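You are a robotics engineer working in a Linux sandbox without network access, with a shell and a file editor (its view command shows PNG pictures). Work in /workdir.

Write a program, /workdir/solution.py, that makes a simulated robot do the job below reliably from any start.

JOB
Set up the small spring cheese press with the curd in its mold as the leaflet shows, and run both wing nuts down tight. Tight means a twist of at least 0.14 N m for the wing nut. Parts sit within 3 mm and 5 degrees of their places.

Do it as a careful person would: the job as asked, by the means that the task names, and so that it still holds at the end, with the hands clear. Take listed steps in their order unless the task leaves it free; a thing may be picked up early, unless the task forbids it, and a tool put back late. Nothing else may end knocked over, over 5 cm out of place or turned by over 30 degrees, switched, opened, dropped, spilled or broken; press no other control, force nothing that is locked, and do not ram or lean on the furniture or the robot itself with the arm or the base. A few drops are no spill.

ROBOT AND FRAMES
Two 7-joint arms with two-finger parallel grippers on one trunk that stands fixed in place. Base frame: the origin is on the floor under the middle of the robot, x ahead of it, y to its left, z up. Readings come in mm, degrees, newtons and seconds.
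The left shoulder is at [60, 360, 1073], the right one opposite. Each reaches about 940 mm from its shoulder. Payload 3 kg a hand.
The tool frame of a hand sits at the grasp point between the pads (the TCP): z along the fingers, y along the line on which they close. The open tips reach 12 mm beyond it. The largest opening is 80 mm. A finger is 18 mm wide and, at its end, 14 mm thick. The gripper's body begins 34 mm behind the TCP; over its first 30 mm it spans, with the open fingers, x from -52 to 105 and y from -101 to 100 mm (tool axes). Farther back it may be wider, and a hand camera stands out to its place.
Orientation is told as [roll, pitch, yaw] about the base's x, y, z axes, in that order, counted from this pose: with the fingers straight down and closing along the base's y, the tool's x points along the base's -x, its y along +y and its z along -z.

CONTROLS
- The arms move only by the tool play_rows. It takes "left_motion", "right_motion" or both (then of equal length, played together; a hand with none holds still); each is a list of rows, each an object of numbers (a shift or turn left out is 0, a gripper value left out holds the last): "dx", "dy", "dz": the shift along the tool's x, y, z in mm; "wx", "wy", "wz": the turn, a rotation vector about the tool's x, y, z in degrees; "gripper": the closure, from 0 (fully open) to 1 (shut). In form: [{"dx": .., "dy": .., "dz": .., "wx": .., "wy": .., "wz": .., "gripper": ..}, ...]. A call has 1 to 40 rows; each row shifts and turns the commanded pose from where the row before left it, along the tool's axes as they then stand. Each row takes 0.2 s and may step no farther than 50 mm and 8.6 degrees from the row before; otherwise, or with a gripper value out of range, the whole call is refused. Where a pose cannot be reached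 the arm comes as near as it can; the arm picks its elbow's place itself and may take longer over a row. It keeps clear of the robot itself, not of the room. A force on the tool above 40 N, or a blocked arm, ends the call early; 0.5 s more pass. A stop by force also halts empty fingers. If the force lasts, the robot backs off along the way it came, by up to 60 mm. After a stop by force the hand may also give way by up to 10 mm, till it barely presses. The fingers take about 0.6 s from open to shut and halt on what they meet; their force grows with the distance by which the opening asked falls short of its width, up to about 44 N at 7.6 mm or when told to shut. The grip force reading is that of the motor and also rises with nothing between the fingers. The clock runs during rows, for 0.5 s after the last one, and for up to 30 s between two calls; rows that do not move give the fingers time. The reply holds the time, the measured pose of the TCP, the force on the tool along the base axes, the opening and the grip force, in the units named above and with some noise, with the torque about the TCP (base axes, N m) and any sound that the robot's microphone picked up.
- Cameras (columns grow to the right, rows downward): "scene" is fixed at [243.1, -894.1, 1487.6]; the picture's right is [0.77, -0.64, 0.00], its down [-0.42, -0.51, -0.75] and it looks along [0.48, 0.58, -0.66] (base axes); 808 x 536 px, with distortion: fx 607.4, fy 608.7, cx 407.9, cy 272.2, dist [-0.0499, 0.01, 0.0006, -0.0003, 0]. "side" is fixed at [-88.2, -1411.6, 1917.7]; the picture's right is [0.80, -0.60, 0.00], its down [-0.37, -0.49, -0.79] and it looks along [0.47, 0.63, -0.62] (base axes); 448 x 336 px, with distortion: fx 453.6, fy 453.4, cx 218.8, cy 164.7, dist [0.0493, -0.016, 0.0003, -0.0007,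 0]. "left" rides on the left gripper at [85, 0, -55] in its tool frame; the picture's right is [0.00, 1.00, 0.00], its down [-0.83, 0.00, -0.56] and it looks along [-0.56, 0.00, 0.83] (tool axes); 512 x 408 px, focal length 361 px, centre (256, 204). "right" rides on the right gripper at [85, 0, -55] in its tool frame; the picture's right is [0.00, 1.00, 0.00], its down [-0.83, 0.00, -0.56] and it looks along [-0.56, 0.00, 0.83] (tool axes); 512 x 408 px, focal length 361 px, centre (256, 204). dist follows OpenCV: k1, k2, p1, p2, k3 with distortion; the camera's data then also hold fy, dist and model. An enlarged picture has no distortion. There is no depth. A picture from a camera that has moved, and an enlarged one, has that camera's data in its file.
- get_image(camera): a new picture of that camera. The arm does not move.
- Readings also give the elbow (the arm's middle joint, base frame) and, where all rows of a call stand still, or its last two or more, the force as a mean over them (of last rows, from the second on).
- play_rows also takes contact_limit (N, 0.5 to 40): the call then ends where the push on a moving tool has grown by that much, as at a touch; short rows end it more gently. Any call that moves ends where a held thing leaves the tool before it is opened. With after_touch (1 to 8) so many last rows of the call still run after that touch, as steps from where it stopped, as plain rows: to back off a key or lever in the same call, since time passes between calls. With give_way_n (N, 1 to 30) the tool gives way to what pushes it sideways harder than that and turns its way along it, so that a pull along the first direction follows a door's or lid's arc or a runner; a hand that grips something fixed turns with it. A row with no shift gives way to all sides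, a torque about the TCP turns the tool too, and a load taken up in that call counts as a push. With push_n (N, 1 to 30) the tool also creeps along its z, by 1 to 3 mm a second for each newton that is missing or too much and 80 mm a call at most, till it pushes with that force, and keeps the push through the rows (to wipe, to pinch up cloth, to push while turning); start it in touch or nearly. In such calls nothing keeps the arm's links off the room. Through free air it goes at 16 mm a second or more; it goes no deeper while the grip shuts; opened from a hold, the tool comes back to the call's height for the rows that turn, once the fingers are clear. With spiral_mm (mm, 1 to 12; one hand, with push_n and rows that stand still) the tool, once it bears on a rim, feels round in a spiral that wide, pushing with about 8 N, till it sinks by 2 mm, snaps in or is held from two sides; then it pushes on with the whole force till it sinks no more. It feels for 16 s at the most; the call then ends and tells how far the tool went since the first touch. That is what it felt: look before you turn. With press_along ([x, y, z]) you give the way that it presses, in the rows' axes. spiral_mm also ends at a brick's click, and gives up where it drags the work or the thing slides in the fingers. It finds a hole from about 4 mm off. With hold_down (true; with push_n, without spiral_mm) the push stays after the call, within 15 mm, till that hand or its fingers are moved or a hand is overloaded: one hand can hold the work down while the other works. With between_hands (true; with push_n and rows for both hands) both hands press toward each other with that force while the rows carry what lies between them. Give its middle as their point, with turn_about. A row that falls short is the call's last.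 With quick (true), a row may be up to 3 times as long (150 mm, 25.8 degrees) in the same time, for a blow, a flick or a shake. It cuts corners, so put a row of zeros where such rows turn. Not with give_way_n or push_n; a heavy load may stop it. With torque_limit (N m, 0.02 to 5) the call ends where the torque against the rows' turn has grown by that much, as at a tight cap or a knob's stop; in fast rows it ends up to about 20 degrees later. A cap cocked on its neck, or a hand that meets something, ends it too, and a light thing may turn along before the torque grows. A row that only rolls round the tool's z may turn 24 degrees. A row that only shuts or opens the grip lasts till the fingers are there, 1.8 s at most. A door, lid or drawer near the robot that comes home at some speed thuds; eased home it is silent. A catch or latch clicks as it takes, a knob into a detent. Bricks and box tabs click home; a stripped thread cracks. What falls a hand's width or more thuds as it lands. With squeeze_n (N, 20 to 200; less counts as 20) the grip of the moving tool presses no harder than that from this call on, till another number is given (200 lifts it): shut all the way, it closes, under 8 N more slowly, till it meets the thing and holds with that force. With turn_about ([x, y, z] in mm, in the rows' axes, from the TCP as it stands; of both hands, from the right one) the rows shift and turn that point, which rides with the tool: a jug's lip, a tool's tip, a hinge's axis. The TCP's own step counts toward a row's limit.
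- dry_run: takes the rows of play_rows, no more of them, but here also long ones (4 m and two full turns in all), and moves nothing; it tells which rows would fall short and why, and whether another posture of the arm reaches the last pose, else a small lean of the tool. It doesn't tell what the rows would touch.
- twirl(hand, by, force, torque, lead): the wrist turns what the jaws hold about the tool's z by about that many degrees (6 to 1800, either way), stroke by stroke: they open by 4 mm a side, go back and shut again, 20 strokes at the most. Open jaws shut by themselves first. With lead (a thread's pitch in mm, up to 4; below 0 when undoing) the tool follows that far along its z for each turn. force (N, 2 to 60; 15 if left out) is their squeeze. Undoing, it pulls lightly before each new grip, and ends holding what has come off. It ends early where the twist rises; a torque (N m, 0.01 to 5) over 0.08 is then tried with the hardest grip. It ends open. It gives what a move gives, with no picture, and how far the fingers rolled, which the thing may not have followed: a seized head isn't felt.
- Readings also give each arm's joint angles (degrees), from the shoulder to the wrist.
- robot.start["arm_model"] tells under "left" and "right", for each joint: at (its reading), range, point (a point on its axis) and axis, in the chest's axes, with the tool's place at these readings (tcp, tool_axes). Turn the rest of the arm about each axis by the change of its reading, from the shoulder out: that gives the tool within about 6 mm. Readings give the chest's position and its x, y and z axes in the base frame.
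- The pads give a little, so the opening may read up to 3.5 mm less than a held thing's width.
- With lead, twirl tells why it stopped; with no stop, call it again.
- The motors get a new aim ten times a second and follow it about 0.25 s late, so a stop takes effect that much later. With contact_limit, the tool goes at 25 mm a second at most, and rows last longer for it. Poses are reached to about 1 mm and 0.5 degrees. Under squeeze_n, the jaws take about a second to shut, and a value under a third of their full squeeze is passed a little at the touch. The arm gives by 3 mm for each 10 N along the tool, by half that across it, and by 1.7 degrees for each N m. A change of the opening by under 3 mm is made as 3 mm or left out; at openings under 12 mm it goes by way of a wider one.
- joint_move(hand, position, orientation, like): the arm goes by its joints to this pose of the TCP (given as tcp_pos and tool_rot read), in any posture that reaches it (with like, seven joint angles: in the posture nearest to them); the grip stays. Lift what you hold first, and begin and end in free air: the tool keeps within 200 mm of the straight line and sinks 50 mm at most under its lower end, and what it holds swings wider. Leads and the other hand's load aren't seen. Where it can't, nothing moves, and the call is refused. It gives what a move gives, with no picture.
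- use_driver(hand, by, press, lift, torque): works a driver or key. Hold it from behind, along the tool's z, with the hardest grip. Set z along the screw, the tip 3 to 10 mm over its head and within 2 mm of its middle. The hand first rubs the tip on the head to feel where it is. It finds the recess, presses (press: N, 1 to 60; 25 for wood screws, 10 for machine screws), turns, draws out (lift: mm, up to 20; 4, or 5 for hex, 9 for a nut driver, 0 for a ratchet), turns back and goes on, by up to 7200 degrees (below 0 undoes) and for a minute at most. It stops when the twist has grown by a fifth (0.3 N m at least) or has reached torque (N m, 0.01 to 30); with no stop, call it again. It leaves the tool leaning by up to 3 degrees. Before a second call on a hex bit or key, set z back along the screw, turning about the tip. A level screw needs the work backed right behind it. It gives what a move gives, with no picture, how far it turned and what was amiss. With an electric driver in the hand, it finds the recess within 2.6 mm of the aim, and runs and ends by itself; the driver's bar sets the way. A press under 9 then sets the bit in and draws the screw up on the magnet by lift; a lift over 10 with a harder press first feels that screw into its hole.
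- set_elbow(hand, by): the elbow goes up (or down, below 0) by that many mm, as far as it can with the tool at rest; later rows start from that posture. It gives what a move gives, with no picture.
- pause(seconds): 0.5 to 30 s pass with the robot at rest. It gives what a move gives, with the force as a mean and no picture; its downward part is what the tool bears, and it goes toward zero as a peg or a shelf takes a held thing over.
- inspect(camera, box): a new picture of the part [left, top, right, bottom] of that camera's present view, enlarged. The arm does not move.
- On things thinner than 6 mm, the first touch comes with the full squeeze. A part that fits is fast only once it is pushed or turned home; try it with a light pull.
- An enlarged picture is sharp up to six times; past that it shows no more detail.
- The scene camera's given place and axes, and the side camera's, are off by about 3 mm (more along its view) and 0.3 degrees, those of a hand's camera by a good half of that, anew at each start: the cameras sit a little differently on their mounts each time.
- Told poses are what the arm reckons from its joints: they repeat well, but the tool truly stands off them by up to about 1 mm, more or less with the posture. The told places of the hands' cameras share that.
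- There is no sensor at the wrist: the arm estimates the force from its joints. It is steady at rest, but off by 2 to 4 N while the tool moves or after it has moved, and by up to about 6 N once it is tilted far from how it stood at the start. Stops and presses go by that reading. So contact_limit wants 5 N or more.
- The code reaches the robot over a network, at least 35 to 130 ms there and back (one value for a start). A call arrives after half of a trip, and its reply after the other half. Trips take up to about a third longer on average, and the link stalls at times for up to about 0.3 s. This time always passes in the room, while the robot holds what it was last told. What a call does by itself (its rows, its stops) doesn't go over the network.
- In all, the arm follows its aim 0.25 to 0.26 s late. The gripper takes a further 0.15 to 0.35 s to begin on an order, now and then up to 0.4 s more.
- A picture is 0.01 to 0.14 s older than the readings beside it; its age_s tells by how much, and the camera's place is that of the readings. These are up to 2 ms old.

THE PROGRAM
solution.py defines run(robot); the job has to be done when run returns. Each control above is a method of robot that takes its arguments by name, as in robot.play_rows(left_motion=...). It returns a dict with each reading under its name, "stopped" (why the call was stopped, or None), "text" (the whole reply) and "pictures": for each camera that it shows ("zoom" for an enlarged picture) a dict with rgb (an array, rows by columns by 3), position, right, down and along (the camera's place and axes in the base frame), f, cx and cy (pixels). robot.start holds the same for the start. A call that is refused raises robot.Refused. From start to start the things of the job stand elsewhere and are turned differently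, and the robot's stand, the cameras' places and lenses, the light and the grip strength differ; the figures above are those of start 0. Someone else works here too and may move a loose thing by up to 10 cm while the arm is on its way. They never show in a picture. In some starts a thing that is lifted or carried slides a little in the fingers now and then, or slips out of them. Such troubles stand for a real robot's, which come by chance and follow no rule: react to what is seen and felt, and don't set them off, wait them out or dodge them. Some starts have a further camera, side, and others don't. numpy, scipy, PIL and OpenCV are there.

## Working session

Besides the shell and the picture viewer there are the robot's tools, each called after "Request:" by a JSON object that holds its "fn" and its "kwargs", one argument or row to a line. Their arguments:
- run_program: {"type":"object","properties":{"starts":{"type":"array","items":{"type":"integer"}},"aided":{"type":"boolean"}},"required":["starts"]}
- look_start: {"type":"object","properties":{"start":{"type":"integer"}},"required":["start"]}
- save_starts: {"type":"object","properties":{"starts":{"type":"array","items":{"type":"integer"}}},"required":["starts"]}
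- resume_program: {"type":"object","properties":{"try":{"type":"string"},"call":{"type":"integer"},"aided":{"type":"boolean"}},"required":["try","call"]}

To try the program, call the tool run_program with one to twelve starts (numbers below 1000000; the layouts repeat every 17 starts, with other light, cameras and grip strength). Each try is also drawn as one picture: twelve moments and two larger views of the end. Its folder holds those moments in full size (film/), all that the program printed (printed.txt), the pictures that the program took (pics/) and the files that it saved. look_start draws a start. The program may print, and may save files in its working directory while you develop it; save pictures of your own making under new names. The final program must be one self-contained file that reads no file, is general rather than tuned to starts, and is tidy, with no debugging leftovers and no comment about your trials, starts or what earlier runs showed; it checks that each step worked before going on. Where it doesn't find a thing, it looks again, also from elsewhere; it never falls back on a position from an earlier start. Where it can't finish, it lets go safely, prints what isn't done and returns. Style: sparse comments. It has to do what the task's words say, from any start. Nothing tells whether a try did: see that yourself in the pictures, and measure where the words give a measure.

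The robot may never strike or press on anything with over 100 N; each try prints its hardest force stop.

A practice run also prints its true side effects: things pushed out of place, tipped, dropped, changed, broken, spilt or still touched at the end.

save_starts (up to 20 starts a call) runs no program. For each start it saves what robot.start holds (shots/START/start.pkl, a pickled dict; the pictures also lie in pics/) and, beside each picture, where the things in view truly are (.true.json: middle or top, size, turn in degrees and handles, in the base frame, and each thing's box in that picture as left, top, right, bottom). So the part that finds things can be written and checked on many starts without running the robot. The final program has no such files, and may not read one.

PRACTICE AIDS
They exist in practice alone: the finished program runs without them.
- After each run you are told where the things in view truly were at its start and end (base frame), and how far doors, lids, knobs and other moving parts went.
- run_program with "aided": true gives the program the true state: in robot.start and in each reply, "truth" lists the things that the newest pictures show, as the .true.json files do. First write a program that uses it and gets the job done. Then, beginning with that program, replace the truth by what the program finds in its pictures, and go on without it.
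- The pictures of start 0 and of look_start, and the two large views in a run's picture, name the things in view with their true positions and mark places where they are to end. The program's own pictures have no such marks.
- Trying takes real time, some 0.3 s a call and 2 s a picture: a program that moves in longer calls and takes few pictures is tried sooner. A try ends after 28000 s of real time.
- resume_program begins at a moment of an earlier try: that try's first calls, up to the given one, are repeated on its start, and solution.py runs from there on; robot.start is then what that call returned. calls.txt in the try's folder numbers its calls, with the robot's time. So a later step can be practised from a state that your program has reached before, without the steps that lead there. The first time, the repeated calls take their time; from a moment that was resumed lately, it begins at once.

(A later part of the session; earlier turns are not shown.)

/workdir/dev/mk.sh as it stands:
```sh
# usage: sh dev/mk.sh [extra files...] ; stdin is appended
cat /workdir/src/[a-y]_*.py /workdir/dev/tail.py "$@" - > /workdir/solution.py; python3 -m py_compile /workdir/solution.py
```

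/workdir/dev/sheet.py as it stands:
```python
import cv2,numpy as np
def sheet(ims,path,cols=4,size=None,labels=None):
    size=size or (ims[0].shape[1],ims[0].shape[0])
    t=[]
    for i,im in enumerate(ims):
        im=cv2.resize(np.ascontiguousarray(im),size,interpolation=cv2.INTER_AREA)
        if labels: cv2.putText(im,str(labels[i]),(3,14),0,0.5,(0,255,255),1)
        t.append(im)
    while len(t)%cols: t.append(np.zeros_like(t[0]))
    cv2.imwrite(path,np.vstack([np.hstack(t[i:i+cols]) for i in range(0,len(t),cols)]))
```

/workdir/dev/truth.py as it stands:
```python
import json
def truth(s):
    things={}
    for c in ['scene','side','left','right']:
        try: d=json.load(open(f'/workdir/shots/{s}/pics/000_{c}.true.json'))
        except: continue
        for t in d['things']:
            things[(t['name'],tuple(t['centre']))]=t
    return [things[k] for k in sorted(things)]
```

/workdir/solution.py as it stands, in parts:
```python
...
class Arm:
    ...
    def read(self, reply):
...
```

```bash
cd /workdir && cat src/[a-y]_*.py > solution.py && wc -l solution.py && python -c "import ast;ast.parse(open('solution.py').read())" && grep -n "open(\|pickle\|truth\|imwrite" solution.py | head; ls src dev runs | head -100
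```

```text
2230 solution.py
dev:
bias.py
boardtest.py
callno.sh
calv.py
close3.pkl
core0.py
cp.py
drift.py
ed.py
emptyseat.py
exp_head.py
final_046.py
fingers.pkl
lg.sh
lib.py
m0.png
m1.png
m2.png
mk.sh
mkexp.sh
nutexp.py
nutpad.py
nutstat.py
par.sh
rect.py
res.sh
run_all.py
run_off.py
run_truth.py
seatstat.py
sheet.py
show.py
sim0.py
slips.py
src_044
t1.py
t10.py
t11.py
t12.py
t13.py
t2.py
t3.py
t4.py
t5.py
t6.py
t7.py
t8.py
t9.py
tail.py
truth.py
v.png
v2.png

runs:
002_start0
003_start1
004_start3
005_start2
006_start2
007_start14
008_start0
008_start1
008_start2
008_start3
008_start4
008_start5
009_start10
009_start11
009_start12
009_start13
009_start14
009_start15
009_start16
009_start6
009_start7
009_start8
009_start9
010_start16
011_start16
012_start16
013_start9
014_start0
015_start0
015_start14
015_start2
016_start0
016_start14
016_start2
016_start5
017_start0
017_start14
017_start2
018_start2
019_start2
020_start2
021_start2
022_start2
023_start2
024_start2
```

```bash
cd /workdir && cat src/i_job.py
```

```text
# ---------------------------------------------------------------- the job

# The thread, how far a nut runs down it, the twists (N m) for running down and for the last nip, and the jaws' gap as a spanner.
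PITCH, NUT_TRAVEL, SNUG, TIGHT, SPANNER = 1.25, 7.0, 0.2, 0.25, 23.0
# How far the mold may stand off the middle of the base.
OFF_CENTRE = 1.0


class Assembler(Handler):
    def choose(self, kind, rod):
        """The part for a seat: one that is caught over it, else the one on that side of the table."""
        if not self.scene.loose(kind):
            self.search(kind)
        seat = self.seat(kind, rod)
        side = 0 if rod is None else np.sign(seat[1, 3] - self.seat(kind, 1 - rod)[1, 3])
        return max(self.scene.loose(kind), key=lambda t: (length((t.pose - seat)[:2, 3]) < 10, side * t.pose[1, 3]))

    def install(self, kind, rod=None):
        goal = functools.partial(self.seat_goal, kind, rod)

        def step(doubt):
            if self.scene.placed(kind, rod):
                return True
            if not self.carrier():
                self.forget_seat()
                thing = self.choose(kind, rod)
                planner = Planner(self.scene, self.arms, thing, goal(), doubt)
                grasp, release = planner.plan()
                obstacle = doubt > 0.5 and not grasp and planner.obstacle()
                if obstacle:
                    self.scene.reserved = [obstacle[1], self.scene.base]
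                    self.pick_up(obstacle[0], lambda: None, doubt)
                else:
                    self.find_seat(grasp and grasp.arm, kind, rod, release)
                    self.pick_up(thing, goal, doubt)
            arm = self.carrier()
            if arm.held.kind != kind or arm.misses > 1:
                return self.set_down(arm, self.line_up(arm, None, doubt))
            self.find_seat(arm, kind, rod, Planner(self.scene, self.arms, arm.held, goal(), doubt).let_go(arm))
            release = self.line_up(arm, goal(), doubt)
            if not release.final:
                return self.set_down(arm, release)
            self.forget_seat()
            (self.start_nut if kind == 'nut' else self.insert)(arm, release, rod)
            return True
        self.scene.reserved = [self.scene.base]
        self.persist(step)

    def off_centre(self, thing):
        """How far a part stands off the middle of the base, the two being measured in the same pictures."""
        base, scales = self.scene.base, (2.0, 1.2, 0.7, 0.5)
        views = self.examine(base)
        middle = Fit(base.shape, base.pose, views, (4, 4, 1, 0.001, 0.001, 3)).refine(*scales)
        starts = [shifted(middle.pose, (x, y, SEATS[thing.kind].foot)) for x, y in itertools.product((0, -2, 2), repeat=2)]
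        fit = best_fit([Fit(thing.shape, T, views, (3, 3, 0.02, 0.01, 0.01, 0.01)) for T in starts], scales[1:])
        if min(middle.score, fit.score) < SURE:
            raise Trouble(f'the {thing.kind} does not show clearly on the base')
        return (fit.pose - middle.pose)[:3, 3] * (1 - UP)

    def centre_mold(self):
        """The play of the dish and that of the mold may add up; the filled mold is then slid back to the middle."""
        mold, filling = self.scene.all('mold')[0], self.scene.all('curd') + self.scene.all('follower')

        def step(doubt):
            off = self.off_centre(mold) if doubt < 1 else np.zeros(3)
            grasps = Planner(self.scene, self.arms, mold, None, doubt).all_grasps() if length(off) > OFF_CENTRE else []
            if not grasps:
                return True
            shift = self.find_guide(grasps[0].arm, mold, grasps[0].tool[:3, :3])
            self.scene.move_press(pose(shift))
            arm = self.take(mold, grasps[0]._replace(tool=shifted(grasps[0].tool, shift)), [], doubt)
            try:
                aim = shifted(arm.aim, -off.clip(-4, 4))
                arm.follow([arm.aim, aim, aim], contact_limit=10)
            finally:
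                self.let_go(arm)
            for thing in filling:
                thing.pose = shifted(thing.pose, -off)
            return doubt > 0.2
        self.persist(step)

    def start_nut(self, arm, release, rod):
        arm.lower(release.tool[2, 3], 8, 5)
        axis = (arm.aim @ arm.load)[:3, 3]
        poses = [rotated(arm.aim, turn(UP, -angle), axis) for angle in range(0, 201, 8)]
        arm.follow(poses, push_n=5, press_along=[float(v) for v in -arm.aim[2, :3]])
        self.check_seat(self.let_go(arm), rod, arm)

    def check_seat(self, thing, rod, arm=None):
        """A nut may stand at any turn and depth on its rod, and it shows where the rod is."""
        if thing.kind != 'nut':
            return super().check_seat(thing, rod, arm)
        if not arm:
            self.follow_press()
            thing.pose = self.seat('nut', rod)
        views, tip = self.examine(thing, arm, arm and arm.aim[:3, :3]), self.scene.rod(rod).pose[:3, 3]
        starts = [pose(tip + (x, y, z), turn(UP, yaw)) for x, y in ((0, 0), (4, 0), (-4, 0), (0, 4), (0, -4))
                  for z in (-1.5, -6) for yaw in range(0, 180, 15)]
        T, score = identify('nut', starts, views, 2.0)
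        off = T[:3, 3] - tip
        thing.placed = False
        if score < SEEN or length(off[:2]) > 9 or not -11 < off[2] < 4 or lean(T) > 15:
            raise Lost(thing)
        self.scene.move_press(pose(off * (1 - UP)))
        thing.pose, thing.placed = T, True

    def straddle(self, arm, nut, across, opening):
        """Lowers the open jaws plumb round a nut, turned by so much from the line of its wings."""
        tools = np.array([pose(np.r_[nut.middle[:2], nut.pose[2, 3] + 17], tool_axes(bearing(nut.pose[:3, 0]) + across + flip))
                          for flip in (0, 180)])
        tool = tools[np.abs(arm.posture(tools)[2] - 40).argmin()]
        self.travel(arm, raised(tool, 35))
        arm.grip(opening)
        arm.settle(raised(tool, 22))
        if not arm.lower(tool[2, 3]) and arm.tool[2, 3] > tool[2, 3] + 3:
            raise Trouble('the fingers met the wings of the nut')

    def run_down(self, arm, nut, gap):
        """Spins a nut down by the tips of its wings, and tells whether it came to a stop."""
        self.straddle(arm, nut, 90, 56)
        by = np.clip(180 * round(2 * gap / PITCH + 3), 360, 1800)
        arm.call('twirl', hand=arm.side, by=float(by), force=15, torque=SNUG, lead=PITCH)
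        arm.aim, stopped = arm.tool, bool(arm.stopped)
        arm.grip(FULLY_OPEN)
        arm.move(raised(arm.aim, 30))
        return stopped

    def nip(self, arm, nut):
        """Bears on the wings with the edges of the pads till the twist is reached or the whole press turns with the nut."""
        self.straddle(arm, nut, -20, SPANNER)
        start = arm.tool

        def twist_on(degrees, step, **options):
            ran = arm.play([{'wz': step}] * round(degrees / step), **options)
            arm.aim = arm.tool
            return ran
        reached = not twist_on(36, 2, torque_limit=TIGHT) and 'torque' in arm.stopped and apart(start, arm.tool) > 15
        if reached:
            twist_on(4, 2)
        twist_on(-20, -10)
        arm.grip(SPANNER + 12)
        arm.move(raised(arm.aim, 30))
        return abs(self.follow_press()) > 1.5 or reached

    def follow_press(self):
        """Tells by how much the press has turned about one of its rods."""
        bar = self.scene.all('bar')[0]
        starts = [rotated(bar.pose, turn(UP, angle), self.scene.rod(rod).pose[:3, 3])
                  for rod in (0, 1) for angle in range(4, -32, -2)]
        T, score = identify('bar', starts, self.examine(bar), 2.0)
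        if score < SEEN:
            raise Lost(self.scene.base)
        move = T @ inverse(bar.pose)
        turned, slid = bearing(move[:3, 0]), (apply(move, bar.middle) - bar.middle) * (1 - UP)
        self.scene.move_press(shifted(rotated(pose(), turn(UP, turned), bar.middle), slid))
        return turned

    def tighten(self, rod):
        nips_left = 0

        def step(doubt):
            nonlocal nips_left
            nut, tip = self.scene.placed('nut', rod), self.scene.rod(rod).pose[:3, 3]
            if not nut:
                return self.install('nut', rod)
            arm = min(self.arms, key=lambda a: plumb_strain(a, tip) + length(a.tool[:3, 3] - tip) / 1000)
            self.check_seat(nut, rod, arm)
            gap = nut.pose[2, 3] - tip[2] + NUT_TRAVEL
            if nips_left and gap < 3:
                nips_left -= 1
                return self.nip(arm, nut)
            if self.run_down(arm, nut, gap):
                nips_left = 6
                self.follow_press()
        self.persist(step)

    def haul(self, path, doubt):
        base = self.scene.base
        base.pose = path[0]
        arm = self.take(base, *self.size_up(base, lambda: Goal(path[-1:], np.zeros(1), 1.0, 0), doubt), doubt)
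        try:
            tools = list(path @ inverse(path[0]) @ arm.aim)
            if length((base.pose - path[0])[:3, 3]) > 10 or not arm.reaches(tools):
                raise Trouble('the base cannot be drawn that way')
            arm.move(*[raised(T, 2.5) for T in tools], tools[-1])
        finally:
            self.let_go(arm)
        self.recognise(base, self.examine(base))

    def bring_base(self):
        """Draws the base to where the arms reach all of it, clearing the way first."""
        scene = self.scene

        def step(doubt):
            if not self.carrier():
                path = best_haul(scene, self.arms, doubt) if doubt < 3.5 else None
                scene.reserved = [] if path is None else [Thing('base', T) for T in path]
                if path is None:
                    return True
                thing = next(in_the_way(scene, self.arms, scene.reserved), None)
                if not thing:
                    return self.haul(path, doubt)
                self.pick_up(thing, lambda: None, doubt)
            self.set_down(self.carrier(), self.line_up(self.carrier(), None, doubt))
        self.persist(step)
        scene.base.placed = True

    def withdraw(self):
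        """Puts down whatever is still held and takes both hands away."""
        def put_down(doubt):
            if self.carrier():
                self.set_down(self.carrier(), self.line_up(self.carrier(), None, doubt))
            return True

        def leave(doubt):
            for arm in self.arms:
                if arm.held:
                    arm.lower(self.scene.table + TIP)
                    self.let_go(arm)
                self.park(arm)
            return True
        for step in (put_down, leave):
            self.deadline = max(arm.time for arm in self.arms) + 200
            try:
                self.persist(step, search=False)
            except Exception as trouble:
                print(f'could not clear the hands: {trouble}')


def run(robot):
    worker = Assembler(robot)
    steps = [('find the parts', lambda: worker.persist(lambda doubt: worker.look_round())),
             ('draw the base within reach', worker.bring_base)]
    for kind in SEATS:
        rods = (0, 1) if STOCK[kind] == 2 else (None,)
        steps += [(f'put on a {kind}', functools.partial(worker.install, kind, rod)) for rod in rods]
        if kind == 'follower':
            steps.append(('centre the mold', worker.centre_mold))
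    steps += [(f'tighten wing nut {rod + 1}', functools.partial(worker.tighten, rod)) for rod in (0, 1)]
    try:
        while steps:
            steps[0][1]()
            steps.pop(0)
    except Exception as trouble:
        print(f'stopped ({trouble}); not done: ' + ', '.join(name for name, _ in steps))
    else:
        print('the press is set up and both wing nuts are tight')
    worker.withdraw()
```

Request:
{"fn": "run_program", "kwargs": {
  "starts": [96,97,98,99,100,101]
}}

```text
start 96: the program ran to its end; ended at 1813 s after 1194 calls; force stops 0; side effects: none; picture: runs/050_start96/film.png
truly, at the start (base frame, mm): spring press base middle [812.0, -172.0, 825.0], turned -10.0 degrees; whey dish middle [738.0, 237.0, 768.0], turned 19.0 degrees; cheese mold middle [800.0, 65.0, 787.0], turned -90.0 degrees; drained curd middle [839.0, -335.0, 778.0], turned -90.0 degrees; maple follower middle [845.0, -507.0, 773.0], turned -84.0 degrees; walnut pusher middle [919.0, -475.0, 760.0], turned -158.0 degrees; oak crossbar middle [755.0, -415.0, 774.0], turned -90.0 degrees; spring cup middle [883.0, 233.0, 756.0], turned -29.0 degrees; press spring middle [623.0, 188.0, 759.0], turned 145.0 degrees; wide washer middle [685.0, 105.0, 766.0], turned -90.0 degrees; spring cup middle [708.0, -326.0, 762.0], turned -10.0 degrees; press spring middle [712.0, -397.0, 771.0], turned -158.0 degrees; wide washer middle [685.0, -445.0, 766.0], turned -90.0 degrees; wing nut middle [727.0, -10.0, 752.0], turned -30.0 degrees; wing nut middle [734.0, -563.0, 752.0], turned 64.0 degrees; cheese mold board middle [760.0, 135.0, 758.0], turned -90.0 degrees
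truly, at the end (base frame, mm): spring press base middle [728.0, -125.0, 825.0], turned -40.0 degrees; whey dish middle [727.0, -124.0, 772.0], turned 173.0 degrees; cheese mold middle [727.0, -125.0, 795.0], turned -114.0 degrees; drained curd middle [726.0, -125.0, 786.0], turned -117.0 degrees; maple follower middle [727.0, -125.0, 823.0], turned -111.0 degrees; walnut pusher middle [728.0, -125.0, 834.0], turned -139.0 degrees; oak crossbar middle [728.0, -126.0, 856.0], turned 140.0 degrees; spring cup middle [671.0, -77.0, 868.0], turned -34.0 degrees; press spring middle [671.0, -76.0, 880.0], turned 124.0 degrees; wide washer middle [671.0, -77.0, 895.0], turned -115.0 degrees; spring cup middle [785.0, -173.0, 868.0], turned -35.0 degrees; press spring middle [785.0, -172.0, 880.0], turned 178.0 degrees; wide washer middle [786.0, -174.0, 895.0], turned 172.0 degrees; wing nut middle [671.0, -77.0, 908.0], turned -52.0 degrees; wing nut middle [786.0, -173.0, 908.0], turned -154.0 degrees
trying again: the cup is not where it was
trying again: stopped in row 7 (right hand): the held thing left the tool; the commanded pose is now the measured one
the press is set up and both wing nuts are tight

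start 97: the program ran to its end; ended at 1519 s after 976 calls; force stops 0; side effects: none; picture: runs/050_start97/film.png
truly, at the start (base frame, mm): spring press base middle [813.0, -202.0, 825.0], turned 4.0 degrees; whey dish middle [815.0, 228.0, 768.0], turned -27.0 degrees; cheese mold middle [761.0, 88.0, 787.0], turned 168.0 degrees; drained curd middle [843.0, -346.0, 778.0], turned -91.0 degrees; maple follower middle [866.0, -427.0, 773.0], turned -92.0 degrees; walnut pusher middle [938.0, -416.0, 760.0], turned 70.0 degrees; oak crossbar middle [758.0, -425.0, 774.0], turned -91.0 degrees; spring cup middle [842.0, 119.0, 762.0], turned 141.0 degrees; press spring middle [896.0, 115.0, 759.0], turned -99.0 degrees; wide washer middle [685.0, 105.0, 766.0], turned -90.0 degrees; spring cup middle [648.0, -338.0, 762.0], turned 172.0 degrees; press spring middle [685.0, -406.0, 771.0], turned -158.0 degrees; wide washer middle [688.0, -455.0, 766.0], turned -91.0 degrees; wing nut middle [714.0, 6.0, 765.0], turned -69.0 degrees; wing nut middle [637.0, -509.0, 755.0], turned 69.0 degrees; curd board middle [763.0, -425.0, 758.0], turned -91.0 degrees
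truly, at the end (base frame, mm): spring press base middle [719.0, -152.0, 825.0], turned -21.0 degrees; whey dish middle [719.0, -151.0, 772.0], turned -33.0 degrees; cheese mold middle [719.0, -150.0, 795.0], turned 161.0 degrees; drained curd middle [719.0, -151.0, 786.0], turned -102.0 degrees; maple follower middle [720.0, -149.0, 823.0], turned -86.0 degrees; walnut pusher middle [719.0, -150.0, 834.0], turned 153.0 degrees; oak crossbar middle [719.0, -152.0, 856.0], turned -20.0 degrees; spring cup middle [648.0, -126.0, 868.0], turned 152.0 degrees; press spring middle [649.0, -126.0, 880.0], turned -65.0 degrees; wide washer middle [649.0, -126.0, 895.0], turned -59.0 degrees; spring cup middle [789.0, -178.0, 868.0], turned 173.0 degrees; press spring middle [789.0, -179.0, 880.0], turned -170.0 degrees; wide washer middle [789.0, -178.0, 895.0], turned -100.0 degrees; wing nut middle [649.0, -126.0, 908.0], turned -117.0 degrees; wing nut middle [789.0, -178.0, 908.0], turned 178.0 degrees
the press is set up and both wing nuts are tight

start 98: the program ran to its end; ended at 1697 s after 1068 calls; force stops 0; side effects: none; picture: runs/050_start98/film.png
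truly, at the start (base frame, mm): spring press base middle [840.0, -191.0, 825.0], turned -176.0 degrees; whey dish middle [790.0, 157.0, 768.0], turned 174.0 degrees; cheese mold middle [806.0, 35.0, 787.0], turned 31.0 degrees; drained curd middle [839.0, -385.0, 778.0], turned -90.0 degrees; maple follower middle [821.0, -524.0, 773.0], turned 46.0 degrees; walnut pusher middle [926.0, -481.0, 760.0], turned -170.0 degrees; oak crossbar middle [755.0, -465.0, 774.0], turned -90.0 degrees; spring cup middle [633.0, 119.0, 750.0], turned 103.0 degrees; press spring middle [695.0, 211.0, 771.0], turned -175.0 degrees; wide washer middle [685.0, 55.0, 766.0], turned -90.0 degrees; spring cup middle [641.0, -387.0, 762.0], turned 2.0 degrees; press spring middle [621.0, -524.0, 759.0], turned -78.0 degrees; wide washer middle [685.0, -495.0, 766.0], turned -90.0 degrees; wing nut middle [673.0, -91.0, 753.0], turned 99.0 degrees; wing nut middle [678.0, -624.0, 753.0], turned -126.0 degrees; cheese mold board middle [760.0, 85.0, 758.0], turned -90.0 degrees
truly, at the end (base frame, mm): spring press base middle [682.0, -195.0, 825.0], turned -179.0 degrees; whey dish middle [684.0, -194.0, 772.0], turned 116.0 degrees; cheese mold middle [684.0, -195.0, 795.0], turned 30.0 degrees; drained curd middle [683.0, -193.0, 786.0], turned -88.0 degrees; maple follower middle [684.0, -195.0, 823.0], turned 47.0 degrees; walnut pusher middle [684.0, -194.0, 834.0], turned -112.0 degrees; oak crossbar middle [682.0, -195.0, 856.0], turned -179.0 degrees; spring cup middle [757.0, -194.0, 868.0], turned 104.0 degrees; press spring middle [757.0, -194.0, 880.0], turned -176.0 degrees; wide washer middle [758.0, -194.0, 895.0], turned 68.0 degrees; spring cup middle [607.0,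 -196.0, 868.0], turned 3.0 degrees; press spring middle [607.0, -196.0, 880.0], turned -77.0 degrees; wide washer middle [607.0, -196.0, 895.0], turned -96.0 degrees; wing nut middle [757.0, -194.0, 908.0], turned 28.0 degrees; wing nut middle [607.0, -196.0, 908.0], turned -55.0 degrees
trying again: the hand fell short of its aim
trying again: the washer does not go in
the press is set up and both wing nuts are tight

start 99: the program ran to its end; ended at 1730 s after 1125 calls; force stops 0; side effects: none; picture: runs/050_start99/film.png
truly, at the start (base frame, mm): spring press base middle [797.0, -135.0, 825.0], turned 21.0 degrees; whey dish middle [904.0, 112.0, 763.0], turned 129.0 degrees; cheese mold middle [762.0, 72.0, 787.0], turned 115.0 degrees; drained curd middle [923.0, -320.0, 766.0], turned -115.0 degrees; maple follower middle [820.0, -381.0, 773.0], turned -20.0 degrees; walnut pusher middle [910.0, -482.0, 760.0], turned 25.0 degrees; oak crossbar middle [755.0, -415.0, 774.0], turned -90.0 degrees; spring cup middle [658.0, 168.0, 762.0], turned -116.0 degrees; press spring middle [630.0, 260.0, 759.0], turned -40.0 degrees; wide washer middle [685.0, 105.0, 766.0], turned -90.0 degrees; spring cup middle [705.0, -347.0, 762.0], turned 153.0 degrees; press spring middle [683.0, -558.0, 759.0], turned -63.0 degrees; wide washer middle [685.0, -445.0, 766.0], turned -90.0 degrees; wing nut middle [696.0, 51.0, 765.0], turned 89.0 degrees; wing nut middle [620.0, -385.0, 755.0], turned 84.0 degrees; cheese mold board middle [760.0, 135.0, 758.0], turned -90.0 degrees
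truly, at the end (base frame, mm): spring press base middle [685.0, -124.0, 825.0], turned -25.0 degrees; whey dish middle [685.0, -125.0, 772.0], turned 86.0 degrees; cheese mold middle [685.0, -125.0, 795.0], turned 107.0 degrees; drained curd middle [686.0, -124.0, 786.0], turned -75.0 degrees; maple follower middle [686.0, -125.0, 823.0], turned -13.0 degrees; walnut pusher middle [685.0, -125.0, 834.0], turned 109.0 degrees; oak crossbar middle [685.0, -124.0, 856.0], turned -25.0 degrees; spring cup middle [617.0, -92.0, 868.0], turned -122.0 degrees; press spring middle [616.0, -92.0, 880.0], turned -49.0 degrees; wide washer middle [617.0, -92.0, 895.0], turned -106.0 degrees; spring cup middle [752.0, -156.0, 868.0], turned 146.0 degrees; press spring middle [752.0, -157.0, 880.0], turned -78.0 degrees; wide washer middle [752.0, -156.0, 895.0], turned -90.0 degrees; wing nut middle [753.0, -156.0, 908.0], turned 115.0 degrees; wing nut middle [617.0, -92.0, 908.0], turned -64.0 degrees
trying again: the jaws did not close on the curd as they should
trying again: stopped in row 4 (right hand): the held thing left the tool; the commanded pose is now the measured one
trying again: stopped in row 8 (right hand): the held thing left the tool; the commanded pose is now the measured one
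the press is set up and both wing nuts are tight

start 100: the program ran to its end; ended at 1577 s after 956 calls; force stops 0; side effects: none; picture: runs/050_start100/film.png
truly, at the start (base frame, mm): spring press base middle [818.0, -199.0, 825.0], turned -78.0 degrees; whey dish middle [836.0, 186.0, 768.0], turned 86.0 degrees; cheese mold middle [781.0, 46.0, 787.0], turned 25.0 degrees; drained curd middle [839.0, -385.0, 778.0], turned -90.0 degrees; maple follower middle [923.0, -423.0, 761.0], turned -152.0 degrees; walnut pusher middle [819.0, -484.0, 772.0], turned 101.0 degrees; oak crossbar middle [755.0, -465.0, 774.0], turned -90.0 degrees; spring cup middle [753.0, 198.0, 762.0], turned -25.0 degrees; press spring middle [753.0, 140.0, 771.0], turned 70.0 degrees; wide washer middle [689.0, 54.0, 766.0], turned -90.0 degrees; spring cup middle [658.0, -382.0, 762.0], turned -65.0 degrees; press spring middle [616.0, -554.0, 753.0], turned 90.0 degrees; wide washer middle [685.0, -495.0, 766.0], turned -90.0 degrees; wing nut middle [652.0, -125.0, 753.0], turned -11.0 degrees; wing nut middle [630.0, -613.0, 753.0], turned -64.0 degrees; cheese mold board middle [764.0, 85.0, 758.0], turned -90.0 degrees
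truly, at the end (base frame, mm): spring press base middle [725.0, -173.0, 825.0], turned -56.0 degrees; whey dish middle [724.0, -174.0, 772.0], turned -15.0 degrees; cheese mold middle [723.0, -174.0, 795.0], turned -13.0 degrees; drained curd middle [721.0, -174.0, 786.0], turned -103.0 degrees; maple follower middle [722.0, -174.0, 823.0], turned -147.0 degrees; walnut pusher middle [723.0, -173.0, 834.0], turned 30.0 degrees; oak crossbar middle [724.0, -172.0, 856.0], turned -57.0 degrees; spring cup middle [683.0, -110.0, 868.0], turned -53.0 degrees; press spring middle [683.0, -110.0, 880.0], turned 37.0 degrees; wide washer middle [683.0, -111.0, 895.0], turned -123.0 degrees; spring cup middle [767.0, -235.0, 868.0], turned -62.0 degrees; press spring middle [767.0, -236.0, 880.0], turned 76.0 degrees; wide washer middle [767.0, -234.0, 895.0], turned -161.0 degrees; wing nut middle [683.0, -111.0, 908.0], turned 129.0 degrees; wing nut middle [767.0, -235.0, 908.0], turned 99.0 degrees
the press is set up and both wing nuts are tight

start 101: the program ran to its end; ended at 1648 s after 1053 calls; force stops 0; side effects: none; picture: runs/050_start101/film.png
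truly, at the start (base frame, mm): spring press base middle [823.0, -140.0, 825.0], turned 73.0 degrees; whey dish middle [745.0, 203.0, 768.0], turned -2.0 degrees; cheese mold middle [800.0, 65.0, 787.0], turned -90.0 degrees; drained curd middle [839.0, -335.0, 778.0], turned -90.0 degrees; maple follower middle [810.0, -431.0, 773.0], turned -178.0 degrees; walnut pusher middle [869.0, -511.0, 772.0], turned 19.0 degrees; oak crossbar middle [755.0, -415.0, 774.0], turned -90.0 degrees; spring cup middle [640.0, 149.0, 756.0], turned -146.0 degrees; press spring middle [651.0, 214.0, 771.0], turned -138.0 degrees; wide washer middle [685.0, 105.0, 766.0], turned -90.0 degrees; spring cup middle [808.0, -525.0, 762.0], turned 32.0 degrees; press spring middle [630.0, -408.0, 759.0], turned -25.0 degrees; wide washer middle [685.0, -445.0, 766.0], turned -90.0 degrees; wing nut middle [667.0, -7.0, 754.0], turned 148.0 degrees; wing nut middle [650.0, -493.0, 764.0], turned 109.0 degrees; cheese mold board middle [760.0, 135.0, 758.0], turned -90.0 degrees
truly, at the end (base frame, mm): spring press base middle [691.0, -149.0, 825.0], turned 9.0 degrees; whey dish middle [690.0, -149.0, 772.0], turned -9.0 degrees; cheese mold middle [691.0, -150.0, 795.0], turned -95.0 degrees; drained curd middle [689.0, -150.0, 786.0], turned -109.0 degrees; maple follower middle [691.0, -150.0, 823.0], turned 176.0 degrees; walnut pusher middle [691.0, -150.0, 834.0], turned -93.0 degrees; oak crossbar middle [691.0, -149.0, 856.0], turned -171.0 degrees; spring cup middle [765.0, -137.0, 868.0], turned -155.0 degrees; press spring middle [765.0, -136.0, 880.0], turned -145.0 degrees; wide washer middle [765.0, -137.0, 895.0], turned -58.0 degrees; spring cup middle [617.0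, -161.0, 868.0], turned 30.0 degrees; press spring middle [616.0, -161.0, 880.0], turned -30.0 degrees; wide washer middle [617.0, -161.0, 895.0], turned -90.0 degrees; wing nut middle [765.0, -138.0, 908.0], turned 121.0 degrees; wing nut middle [616.0, -161.0, 908.0], turned 119.0 degrees
trying again: the pusher is not where it was
trying again: the arm finds no way there
the press is set up and both wing nuts are tight
```

```bash
cd /workdir && cat dev/drift.py && ls runs/050_start97 runs/050_start100 && cmp solution.py <(cat src/[a-y]_*.py) && echo same; cp solution.py dev/final_050.py
```

```text
import sys; sys.path.insert(0,'/workdir/dev')
from lib import *
# mold against base in every seat picture of the pusher and the bar
for run in sys.argv[1:]:
    out=[]
    for f in sorted(glob.glob(run+'/d/*_off_mold.pkl')+glob.glob(run+'/d/*_seat_bar.pkl')):
        d=load(f); n=f.split('/')[-1][:-4]
        if 'off' in n: last=d['pose']; continue
        views=d['views']; bar=d['pose']
        for v in views: v.covers=[c for c in v.covers if c[0] not in (SHAPES['mold'],SHAPES['dish'],SHAPES['base'])]+[(SHAPES['bar'],bar,0.5)]
        T0=pose(np.r_[bar[:2,3],bar[2,3]-84])
        m=best_fit([Fit(SHAPES['mold'],shifted(T0,(x,y,0)),views,(3,3,0.3,.01,.01,.01)) for x in (0,-2,2) for y in (0,-2,2)],(1.2,0.7,0.5))
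        for v in views: v.covers=v.covers+[(SHAPES['mold'],m.pose,0.5)]
        b=Fit(SHAPES['base'],pose(np.r_[bar[:2,3],bar[2,3]-104],turn(UP,bearing(bar[:3,0]))),views,(3,3,0.3,.001,.001,2)).refine(2,1.2,0.7,0.5)
        out.append('%s %s %.2f/%.2f'%(n[:3],np.round((m.pose-b.pose)[:2,3],1),m.score,b.score))
    print(run[-2:],' | '.join(out))
runs/050_start100:
calls.txt
film
film.png
pics
printed.txt
solution.py

runs/050_start97:
calls.txt
film
film.png
pics
printed.txt
solution.py
same
```

View /workdir/runs/050_start100/film.png

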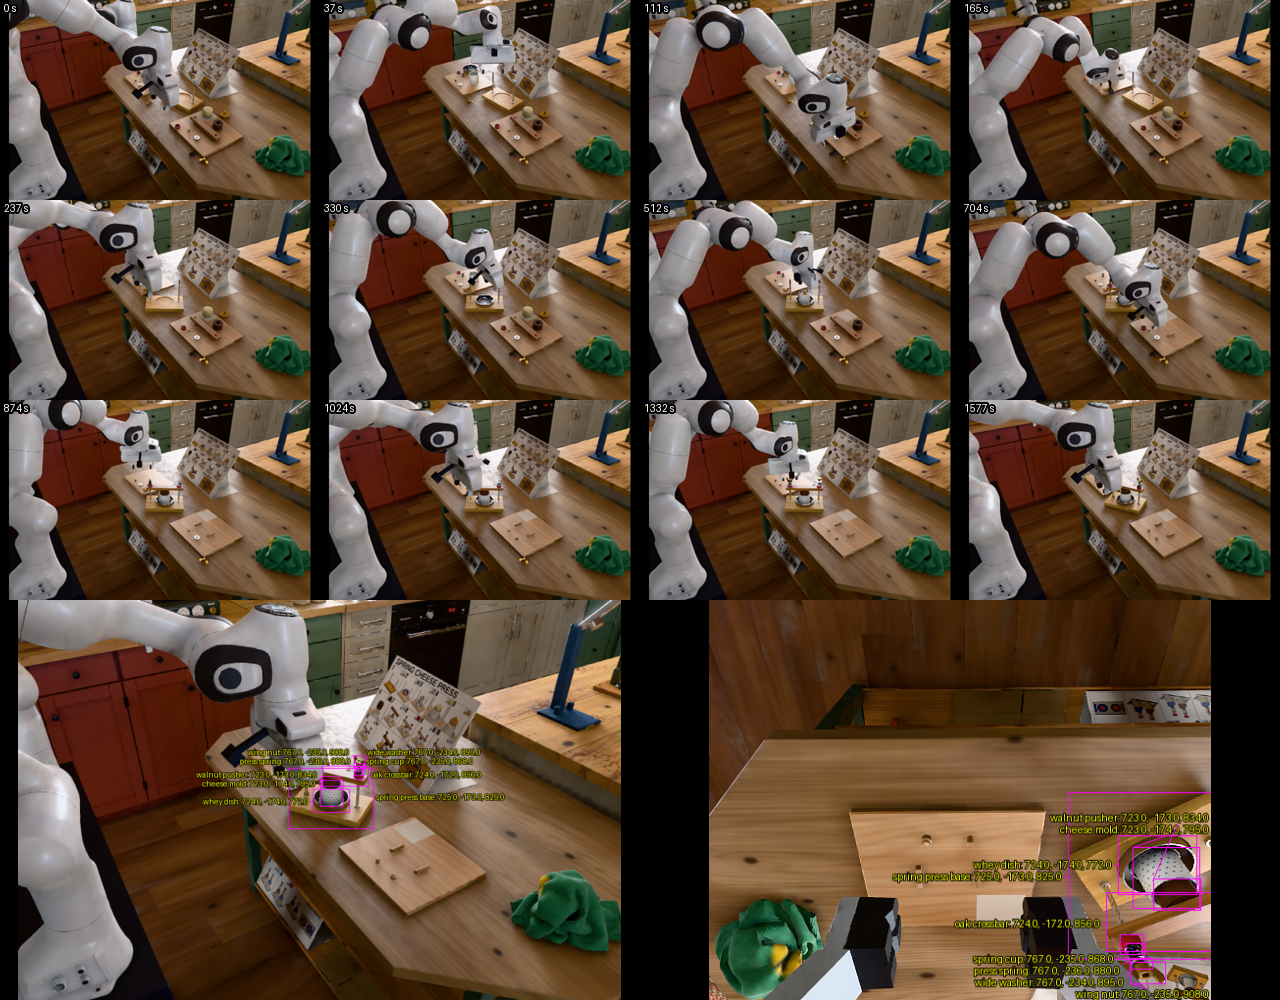

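```bash
cd /workdir && cat runs/050_start100/printed.txt | head; ls runs/050_start100/pics | tail -30; ls runs/050_start100/pics | wc -l; tail -75 runs/050_start100/calls.txt | cut -c1-200
```

```text
the press is set up and both wing nuts are tight
915_zoom.json
915_zoom.png
928_zoom.json
928_zoom.png
931_zoom.json
931_zoom.png
934_zoom.json
934_zoom.png
937_zoom.json
937_zoom.png
951_zoom.json
951_zoom.png
954_zoom.json
954_zoom.png
957_zoom.json
957_zoom.png
960_zoom.json
960_zoom.png
973_zoom.json
973_zoom.png
976_zoom.json
976_zoom.png
988_zoom.json
988_zoom.png
991_zoom.json
991_zoom.png
994_zoom.json
994_zoom.png
997_zoom.json
997_zoom.png
450
882 1349.3 s play_rows
883 1351.1 s play_rows
884 1352.4 s play_rows
885 1353.6 s play_rows
886 1356.1 s play_rows
887 1360.3 s play_rows
888 1361.4 s play_rows
889 1362.9 s play_rows
890 1364.0 s play_rows
891 1365.2 s play_rows
892 1366.5 s dry_run
893 1368.5 s play_rows
894 1368.6 s inspect
895 1368.8 s dry_run
896 1370.7 s play_rows
897 1370.8 s inspect
898 1371.7 s dry_run
899 1374.2 s play_rows
900 1374.3 s inspect
901 1374.5 s dry_run
902 1376.9 s play_rows
903 1377.1 s inspect
904 1379.1 s dry_run
905 1381.5 s play_rows
906 1382.7 s play_rows
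907 1384.0 s play_rows
908 1385.2 s play_rows
909 1387.6 s play_rows
910 1456.2 s twirl
911 1457.4 s play_rows
912 1458.7 s play_rows
913 1459.3 s dry_run
914 1462.1 s play_rows
915 1462.4 s inspect
916 1462.6 s dry_run
917 1464.0 s play_rows
918 1464.2 s inspect
919 1466.4 s dry_run
920 1472.5 s play_rows
921 1473.7 s play_rows
922 1475.0 s play_rows
923 1477.4 s play_rows
924 1534.8 s twirl
925 1536.4 s play_rows
926 1537.7 s play_rows
927 1539.0 s dry_run
928 1541.0 s play_rows
929 1541.2 s inspect
930 1541.3 s dry_run
931 1543.3 s play_rows
932 1543.5 s inspect
933 1544.5 s dry_run
934 1545.9 s play_rows
935 1546.0 s inspect
936 1546.2 s dry_run
937 1547.9 s play_rows
938 1548.0 s inspect
939 1550.2 s dry_run
940 1552.1 s play_rows
941 1553.5 s play_rows
942 1554.7 s play_rows
943 1557.2 s play_rows
944 1561.8 s play_rows
945 1563.5 s play_rows
946 1564.5 s play_rows
947 1565.7 s play_rows
948 1567.0 s play_rows
949 1568.2 s dry_run
950 1569.9 s play_rows
951 1570.0 s inspect
952 1570.2 s dry_run
953 1572.0 s play_rows
954 1572.2 s inspect
955 1573.0 s dry_run
956 1576.8 s play_rows
```

```bash
cd /workdir && cat src/b_parts.py | head -230
```

```text
# ---------------------------------------------------------------- the parts

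def rectangle(x, y, z):
    return Block.box((-x, x), (-y, y), (z - 1, z)).lines()[4:]


def board(depth, rests):
    pegs = [Tube(0, radius, BOARD, top, (x, -75), False) for radius, top, x in ((4.5, 26, -30), (7, 20, 30), (3.6, 24, 30))]
    return Shape([Block.box((-130, 130), (-depth, depth), (0, BOARD))] + pegs + rests,
                 lines=rectangle(129.5, depth - 0.5, BOARD) + rectangle(130, depth, 0.5), step=6)


ROD_TOP, SLAB, RECESS, BOARD = 159.5, 20.0, 16.0, 12.0
RODS = [(-75.0, 0.0), (75.0, 0.0)]
WING = [(8.2, 2), (12.9, 3.3), (19.25, 12), (18.3, 18.5), (16.8, 20.3), (14.5, 20.6), (12, 19.6), (7.1, 11)]
WINGS = [Block([(side * x, z) for x, z in WING], -2.1, 2.1, axis=1) for side in (-1, 1)]

SHAPES = {
    'mold board': board(110, []),
    'curd board': board(120, [Block.box((x - 4.5, x + 4.5), (-26, 16), (BOARD, 22)) for x in (-45, 45)]),
    'base': Shape([Block.box((-100, 100), (-62, 62), (0, RECESS)), Tube(48.8, 62, RECESS, SLAB - 1, outline=False)]
                  + [Block.box((50 * side, 100 * side), (-62, 62), (RECESS, SLAB - 1)) for side in (-1, 1)]
                  + [Tube(0, 4, SLAB + 6, ROD_TOP - 1, at) for at in RODS],
                  rings=[(49, SLAB - 1), (50, SLAB), (48.8, RECESS)] + [(3.1, ROD_TOP, at) for at in RODS],
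                  lines=rectangle(100.5, 62.5, SLAB) + rectangle(100, 62, 0.5), step=4),
    'rod': Shape([Tube(0, 4, -29.5, -1)], rings=[(3.1, 0), (4, -1), (4, -29.5)], step=0.7),
    'dish': Shape([Tube(46.3, 48.3, 0, 22), Tube(0, 47, 0, 4, outline=False), Tube(30.3, 34, 4, 9, outline=False)],
                  rings=[(48.4, 22), (46.4, 22), (48.3, 0), (34, 11), (32.4, 11), (30.3, 9)], step=4),
    'mold': Shape([Tube(25.9, 29.25, 0, 60)], rings=[(29.25, 60), (26.2, 60), (29.25, 0)], step=2.5),
    'curd': Shape([Tube(0, 24.75, 2, 40)], rings=[(23.5, 42), (24.3, 1)], step=2.5),
    'follower': Shape([Tube(0, 25.35, 1, 11), Tube(0, 8, 12, 30)],
                      rings=[(25.35, 10.8), (24.4, 12), (25.35, 1), (6, 32), (8, 12)], step=2),
    'pusher': Shape([Tube(8.85, 23.5, 0, 30)], rings=[(23.5, 30), (23.5, 0), (8.85, 28.5), (10.35, 30)], step=2),
    'bar': Shape([Block.box((-96, 96), (-16, 16), (0, 13))],
                 rings=[(r, z, at) for r, z in ((5, 13.2), (5.6, 14)) for at in RODS],
                 lines=rectangle(95, 15, 14) + rectangle(96, 16, 13) + rectangle(96, 16, 1), step=2.5),
    'cup': Shape([Tube(9.1, 12.5, 0, 10), Tube(10.15, 12.5, 10, 11, outline=False), Tube(4.7, 12, 0, 2, outline=False)],
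                 rings=[(12.5, 11), (12.5, 0), (10.15, 11), (9.1, 10), (4.7, 2), (4.7, 0)], step=1.2),
    'spring': Shape([Tube(6.3, 8.3, 1, 27)], rings=[(8.3, 27), (6.3, 27), (8.3, 1), (6.3, 1)], step=1.2),
    'washer': Shape([Tube(4.5, 12.5, 0, 2.5)], rings=[(12.5, 2.5), (12.5, 0), (4.95, 2.5)], step=1.2),
    'nut': Shape([Tube(4.2, 8.4, 0, 11)] + WINGS, rings=[(8.4, 0), (8.4, 11), (5, 11), (5, 0)],
                 lines=[line for w in WINGS for i, line in enumerate(w.lines()) if i % 8 < 7], step=1.2),
}

STOCK = {'curd board': 1, 'mold board': 1, 'base': 1, 'bar': 1, 'dish': 1, 'mold': 1, 'curd': 1, 'follower': 1, 'pusher': 1,
         'cup': 2, 'washer': 2, 'nut': 2, 'spring': 2}

# Lightness, redness and yellowness against the wood all round, with their spreads.
COLOURS = {'mold': ((0.55, -0.35, -0.36), (0.35, 0.12, 0.13)), 'curd': ((0.47, -0.27, -0.18), (0.25, 0.09, 0.1)),
           'follower': ((0.14, 0.1, 0.36), (0.3, 0.12, 0.15)), 'pusher': ((-0.8, 0.42, 0.45), (0.35, 0.2, 0.3)),
           'cup': ((-0.7, 1.45, 0.4), (0.7, 0.45, 0.4)), 'nut': ((-0.4, 0.2, 0.88), (0.65, 0.2, 0.24)),
           'spring': ((-1.4, -0.05, -0.12), (0.5, 0.35, 0.35))}

# For things found by their edges: the height of the rim, and the floors they may stand on above the table.
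RIMS = {'mold board': (BOARD, [0]), 'curd board': (BOARD, [0]), 'base': (SLAB, [0]), 'bar': (14, [22, 6]),
        'dish': (22, [0, BOARD]), 'mold': (60, [0, BOARD]), 'pusher': (30, [0, BOARD]), 'washer': (2.5, [20, BOARD, 0])}
BOARDS = ('mold board', 'curd board')
PLATFORMS = BOARDS + ('base',)

# The leans at which a thing may rest.
LEANS = {'cup': (0, 32, 90, 180), 'spring': (0, 90), 'nut': (0, 90, 124, 180), 'follower': (0, 20, 80, 135),
         'pusher': (0, 20, 90), 'mold': (0, 90), 'curd': (0, 90), 'dish': (0, 10), 'washer': (0, 25)}
REVERSIBLE, HARD_TO_SEE = ('spring', 'curd', 'mold', 'pusher'), ('nut', 'spring')
# The leans from which a thing falls upright when it is let go.
STEADY = {'nut': 34, 'cup': 42, 'washer': 32, 'spring': 15, 'pusher': 36, 'follower': 55, 'mold': 27, 'curd': 27,
          'dish': 21, 'bar': 10}


class Thing:
    """dents and snags list the lines on which the jaws have closed too weakly, or could not be lowered."""

    def __init__(self, kind, T):
        self.kind, self.shape, self.pose = kind, SHAPES[kind], T
        self.placed, self.dents, self.snags = False, [], []

    @property
    def middle(self):
        return apply(self.pose, self.shape.middle)

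    @property
    def top(self):
        return apply(self.pose, self.shape.corners)[:, 2].max()

    def distance(self, points):
        return self.shape.distance(apply(inverse(self.pose), points))

    def claims(self, kind, point):
        """Whether a thing of that kind, seen at that point, could only be this one."""
        if self.kind in BOARDS and kind not in PLATFORMS:
            return False
        if self.placed and self.shape.radius > 45 > SHAPES[kind].radius:
            return False
        outline = cv2.convexHull(np.float32(apply(self.pose, self.shape.corners)[:, :2]))
        return cv2.pointPolygonTest(outline, (float(point[0]), float(point[1])), True) > -2
```

```bash
cd /workdir && cat dev/lib.py; cat dev/run_all.py | head -120; cat dev/res.sh; cat runs/050_start100/pics/915_zoom.json; ls runs/050_start100/pics | sort -n | tail -5
```

```text
import glob,sys,pickle
sys.path.insert(0,'/workdir/dev')
for _f in sorted(glob.glob('/workdir/src/[a-y]_*.py')): exec(compile(open(_f).read(),_f,'exec'))
from sheet import sheet
def mkview(c,covers=()):
    cam=pose(c['position'],Rotation.from_matrix(np.c_[c['right'],c['down'],c['along']]).as_matrix())
    return View(c['rgb'],cam,c['f'],(c['cx']-0.5,c['cy']-0.5),covers)
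def overlay(v,items,shift=(0,0),k=1):
    im=v.rgb[...,::-1].copy()
    if k!=1: im=cv2.resize(im,None,fx=k,fy=k,interpolation=cv2.INTER_CUBIC)
    for shape,T in items:
        P,u,n=v.outline(shape,T)
        if not len(P): continue
        u=u+np.array(shift)*(v.f/v.depth(P))[:,None]
        for a in (u+0.5)*k-0.5: cv2.circle(im,(int(a[0]*16),int(a[1]*16)),16,(0,255,0),-1,cv2.LINE_AA,4)
    return im
def unpack(d): return View(d['rgb'],d['camera'],d['f'],d['centre'],[(fingers(round(d["width"])),d['tool'],0.7)])
from truth import truth
KIND={'cheese mold':'mold','drained curd':'curd','maple follower':'follower','oak crossbar':'bar','press spring':'spring','spring cup':'cup','spring press base':'base','walnut pusher':'pusher','whey dish':'dish','wide washer':'washer','wing nut':'nut','cheese mold board':'mold board','curd board':'curd board'}
def unpack2(p,mount):
    tool=p['camera']@inverse(CAMERA)
    return View(p['rgb'],shifted(p['camera'],tool[:3,:3]@mount),p['f'],p['centre'],[(fingers(round(p["width"])),tool,0.7)])
def survey_views(s):
    d=pickle.load(open(f'/workdir/data/s{s}.pkl','rb'))
    return [unpack2(p,d['mount'][p['side']]) for p in d['survey']]
def unpackv(p):
    cov=[(SHAPES[k] if isinstance(k,str) else fingers(round(k)),T,m) for k,T,m in p['covers']]
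    return View(cv2.imdecode(p['png'],1),p['camera'],p['f'],p['centre'],cov)
def load(path):
    d=pickle.load(open(path,'rb')); d['views']=[unpackv(v) for v in d['views']]; return d
def ps(T): return '%s y%.0f l%.1f'%(np.round(T[:3,3],1),bearing(T[:3,0]),lean(T))
def ts(T): return '%s y%.0f s%.1f'%(np.round(T[:3,3],1),wrap(twist(T)),slant(T))
np.set_printoptions(precision=2,suppress=True,linewidth=200)
def run(robot):
    flow(Assembler(robot))
# res.sh run checkpoint [upto]: build a solution that resumes there, print the call number
sh dev/mk.sh $EXTRA <<X
def run(robot):
    flow(restore(robot,'/workdir/runs/$1/cp_$2.pkl'),'$2',$([ -n "$3" ] && echo "'$3'" || echo None))
X
t=$(grep "CHECKPOINT $2 " runs/$1/log.txt | awk '{print $5}'); grep " $t s pause" runs/$1/calls.txt
{"position": [693.2, -179.0, 1038.0], "right": [1.0, 0.0034, -0.0001], "down": [0.0034, -1.0, -0.005], "along": [-0.0001, 0.005, -1.0], "f": 701.4, "cx": 497.4, "cy": 396.3, "age_s": 0.029}997_zoom.png
1010_zoom.json
1010_zoom.png
1013_zoom.json
1013_zoom.png
```

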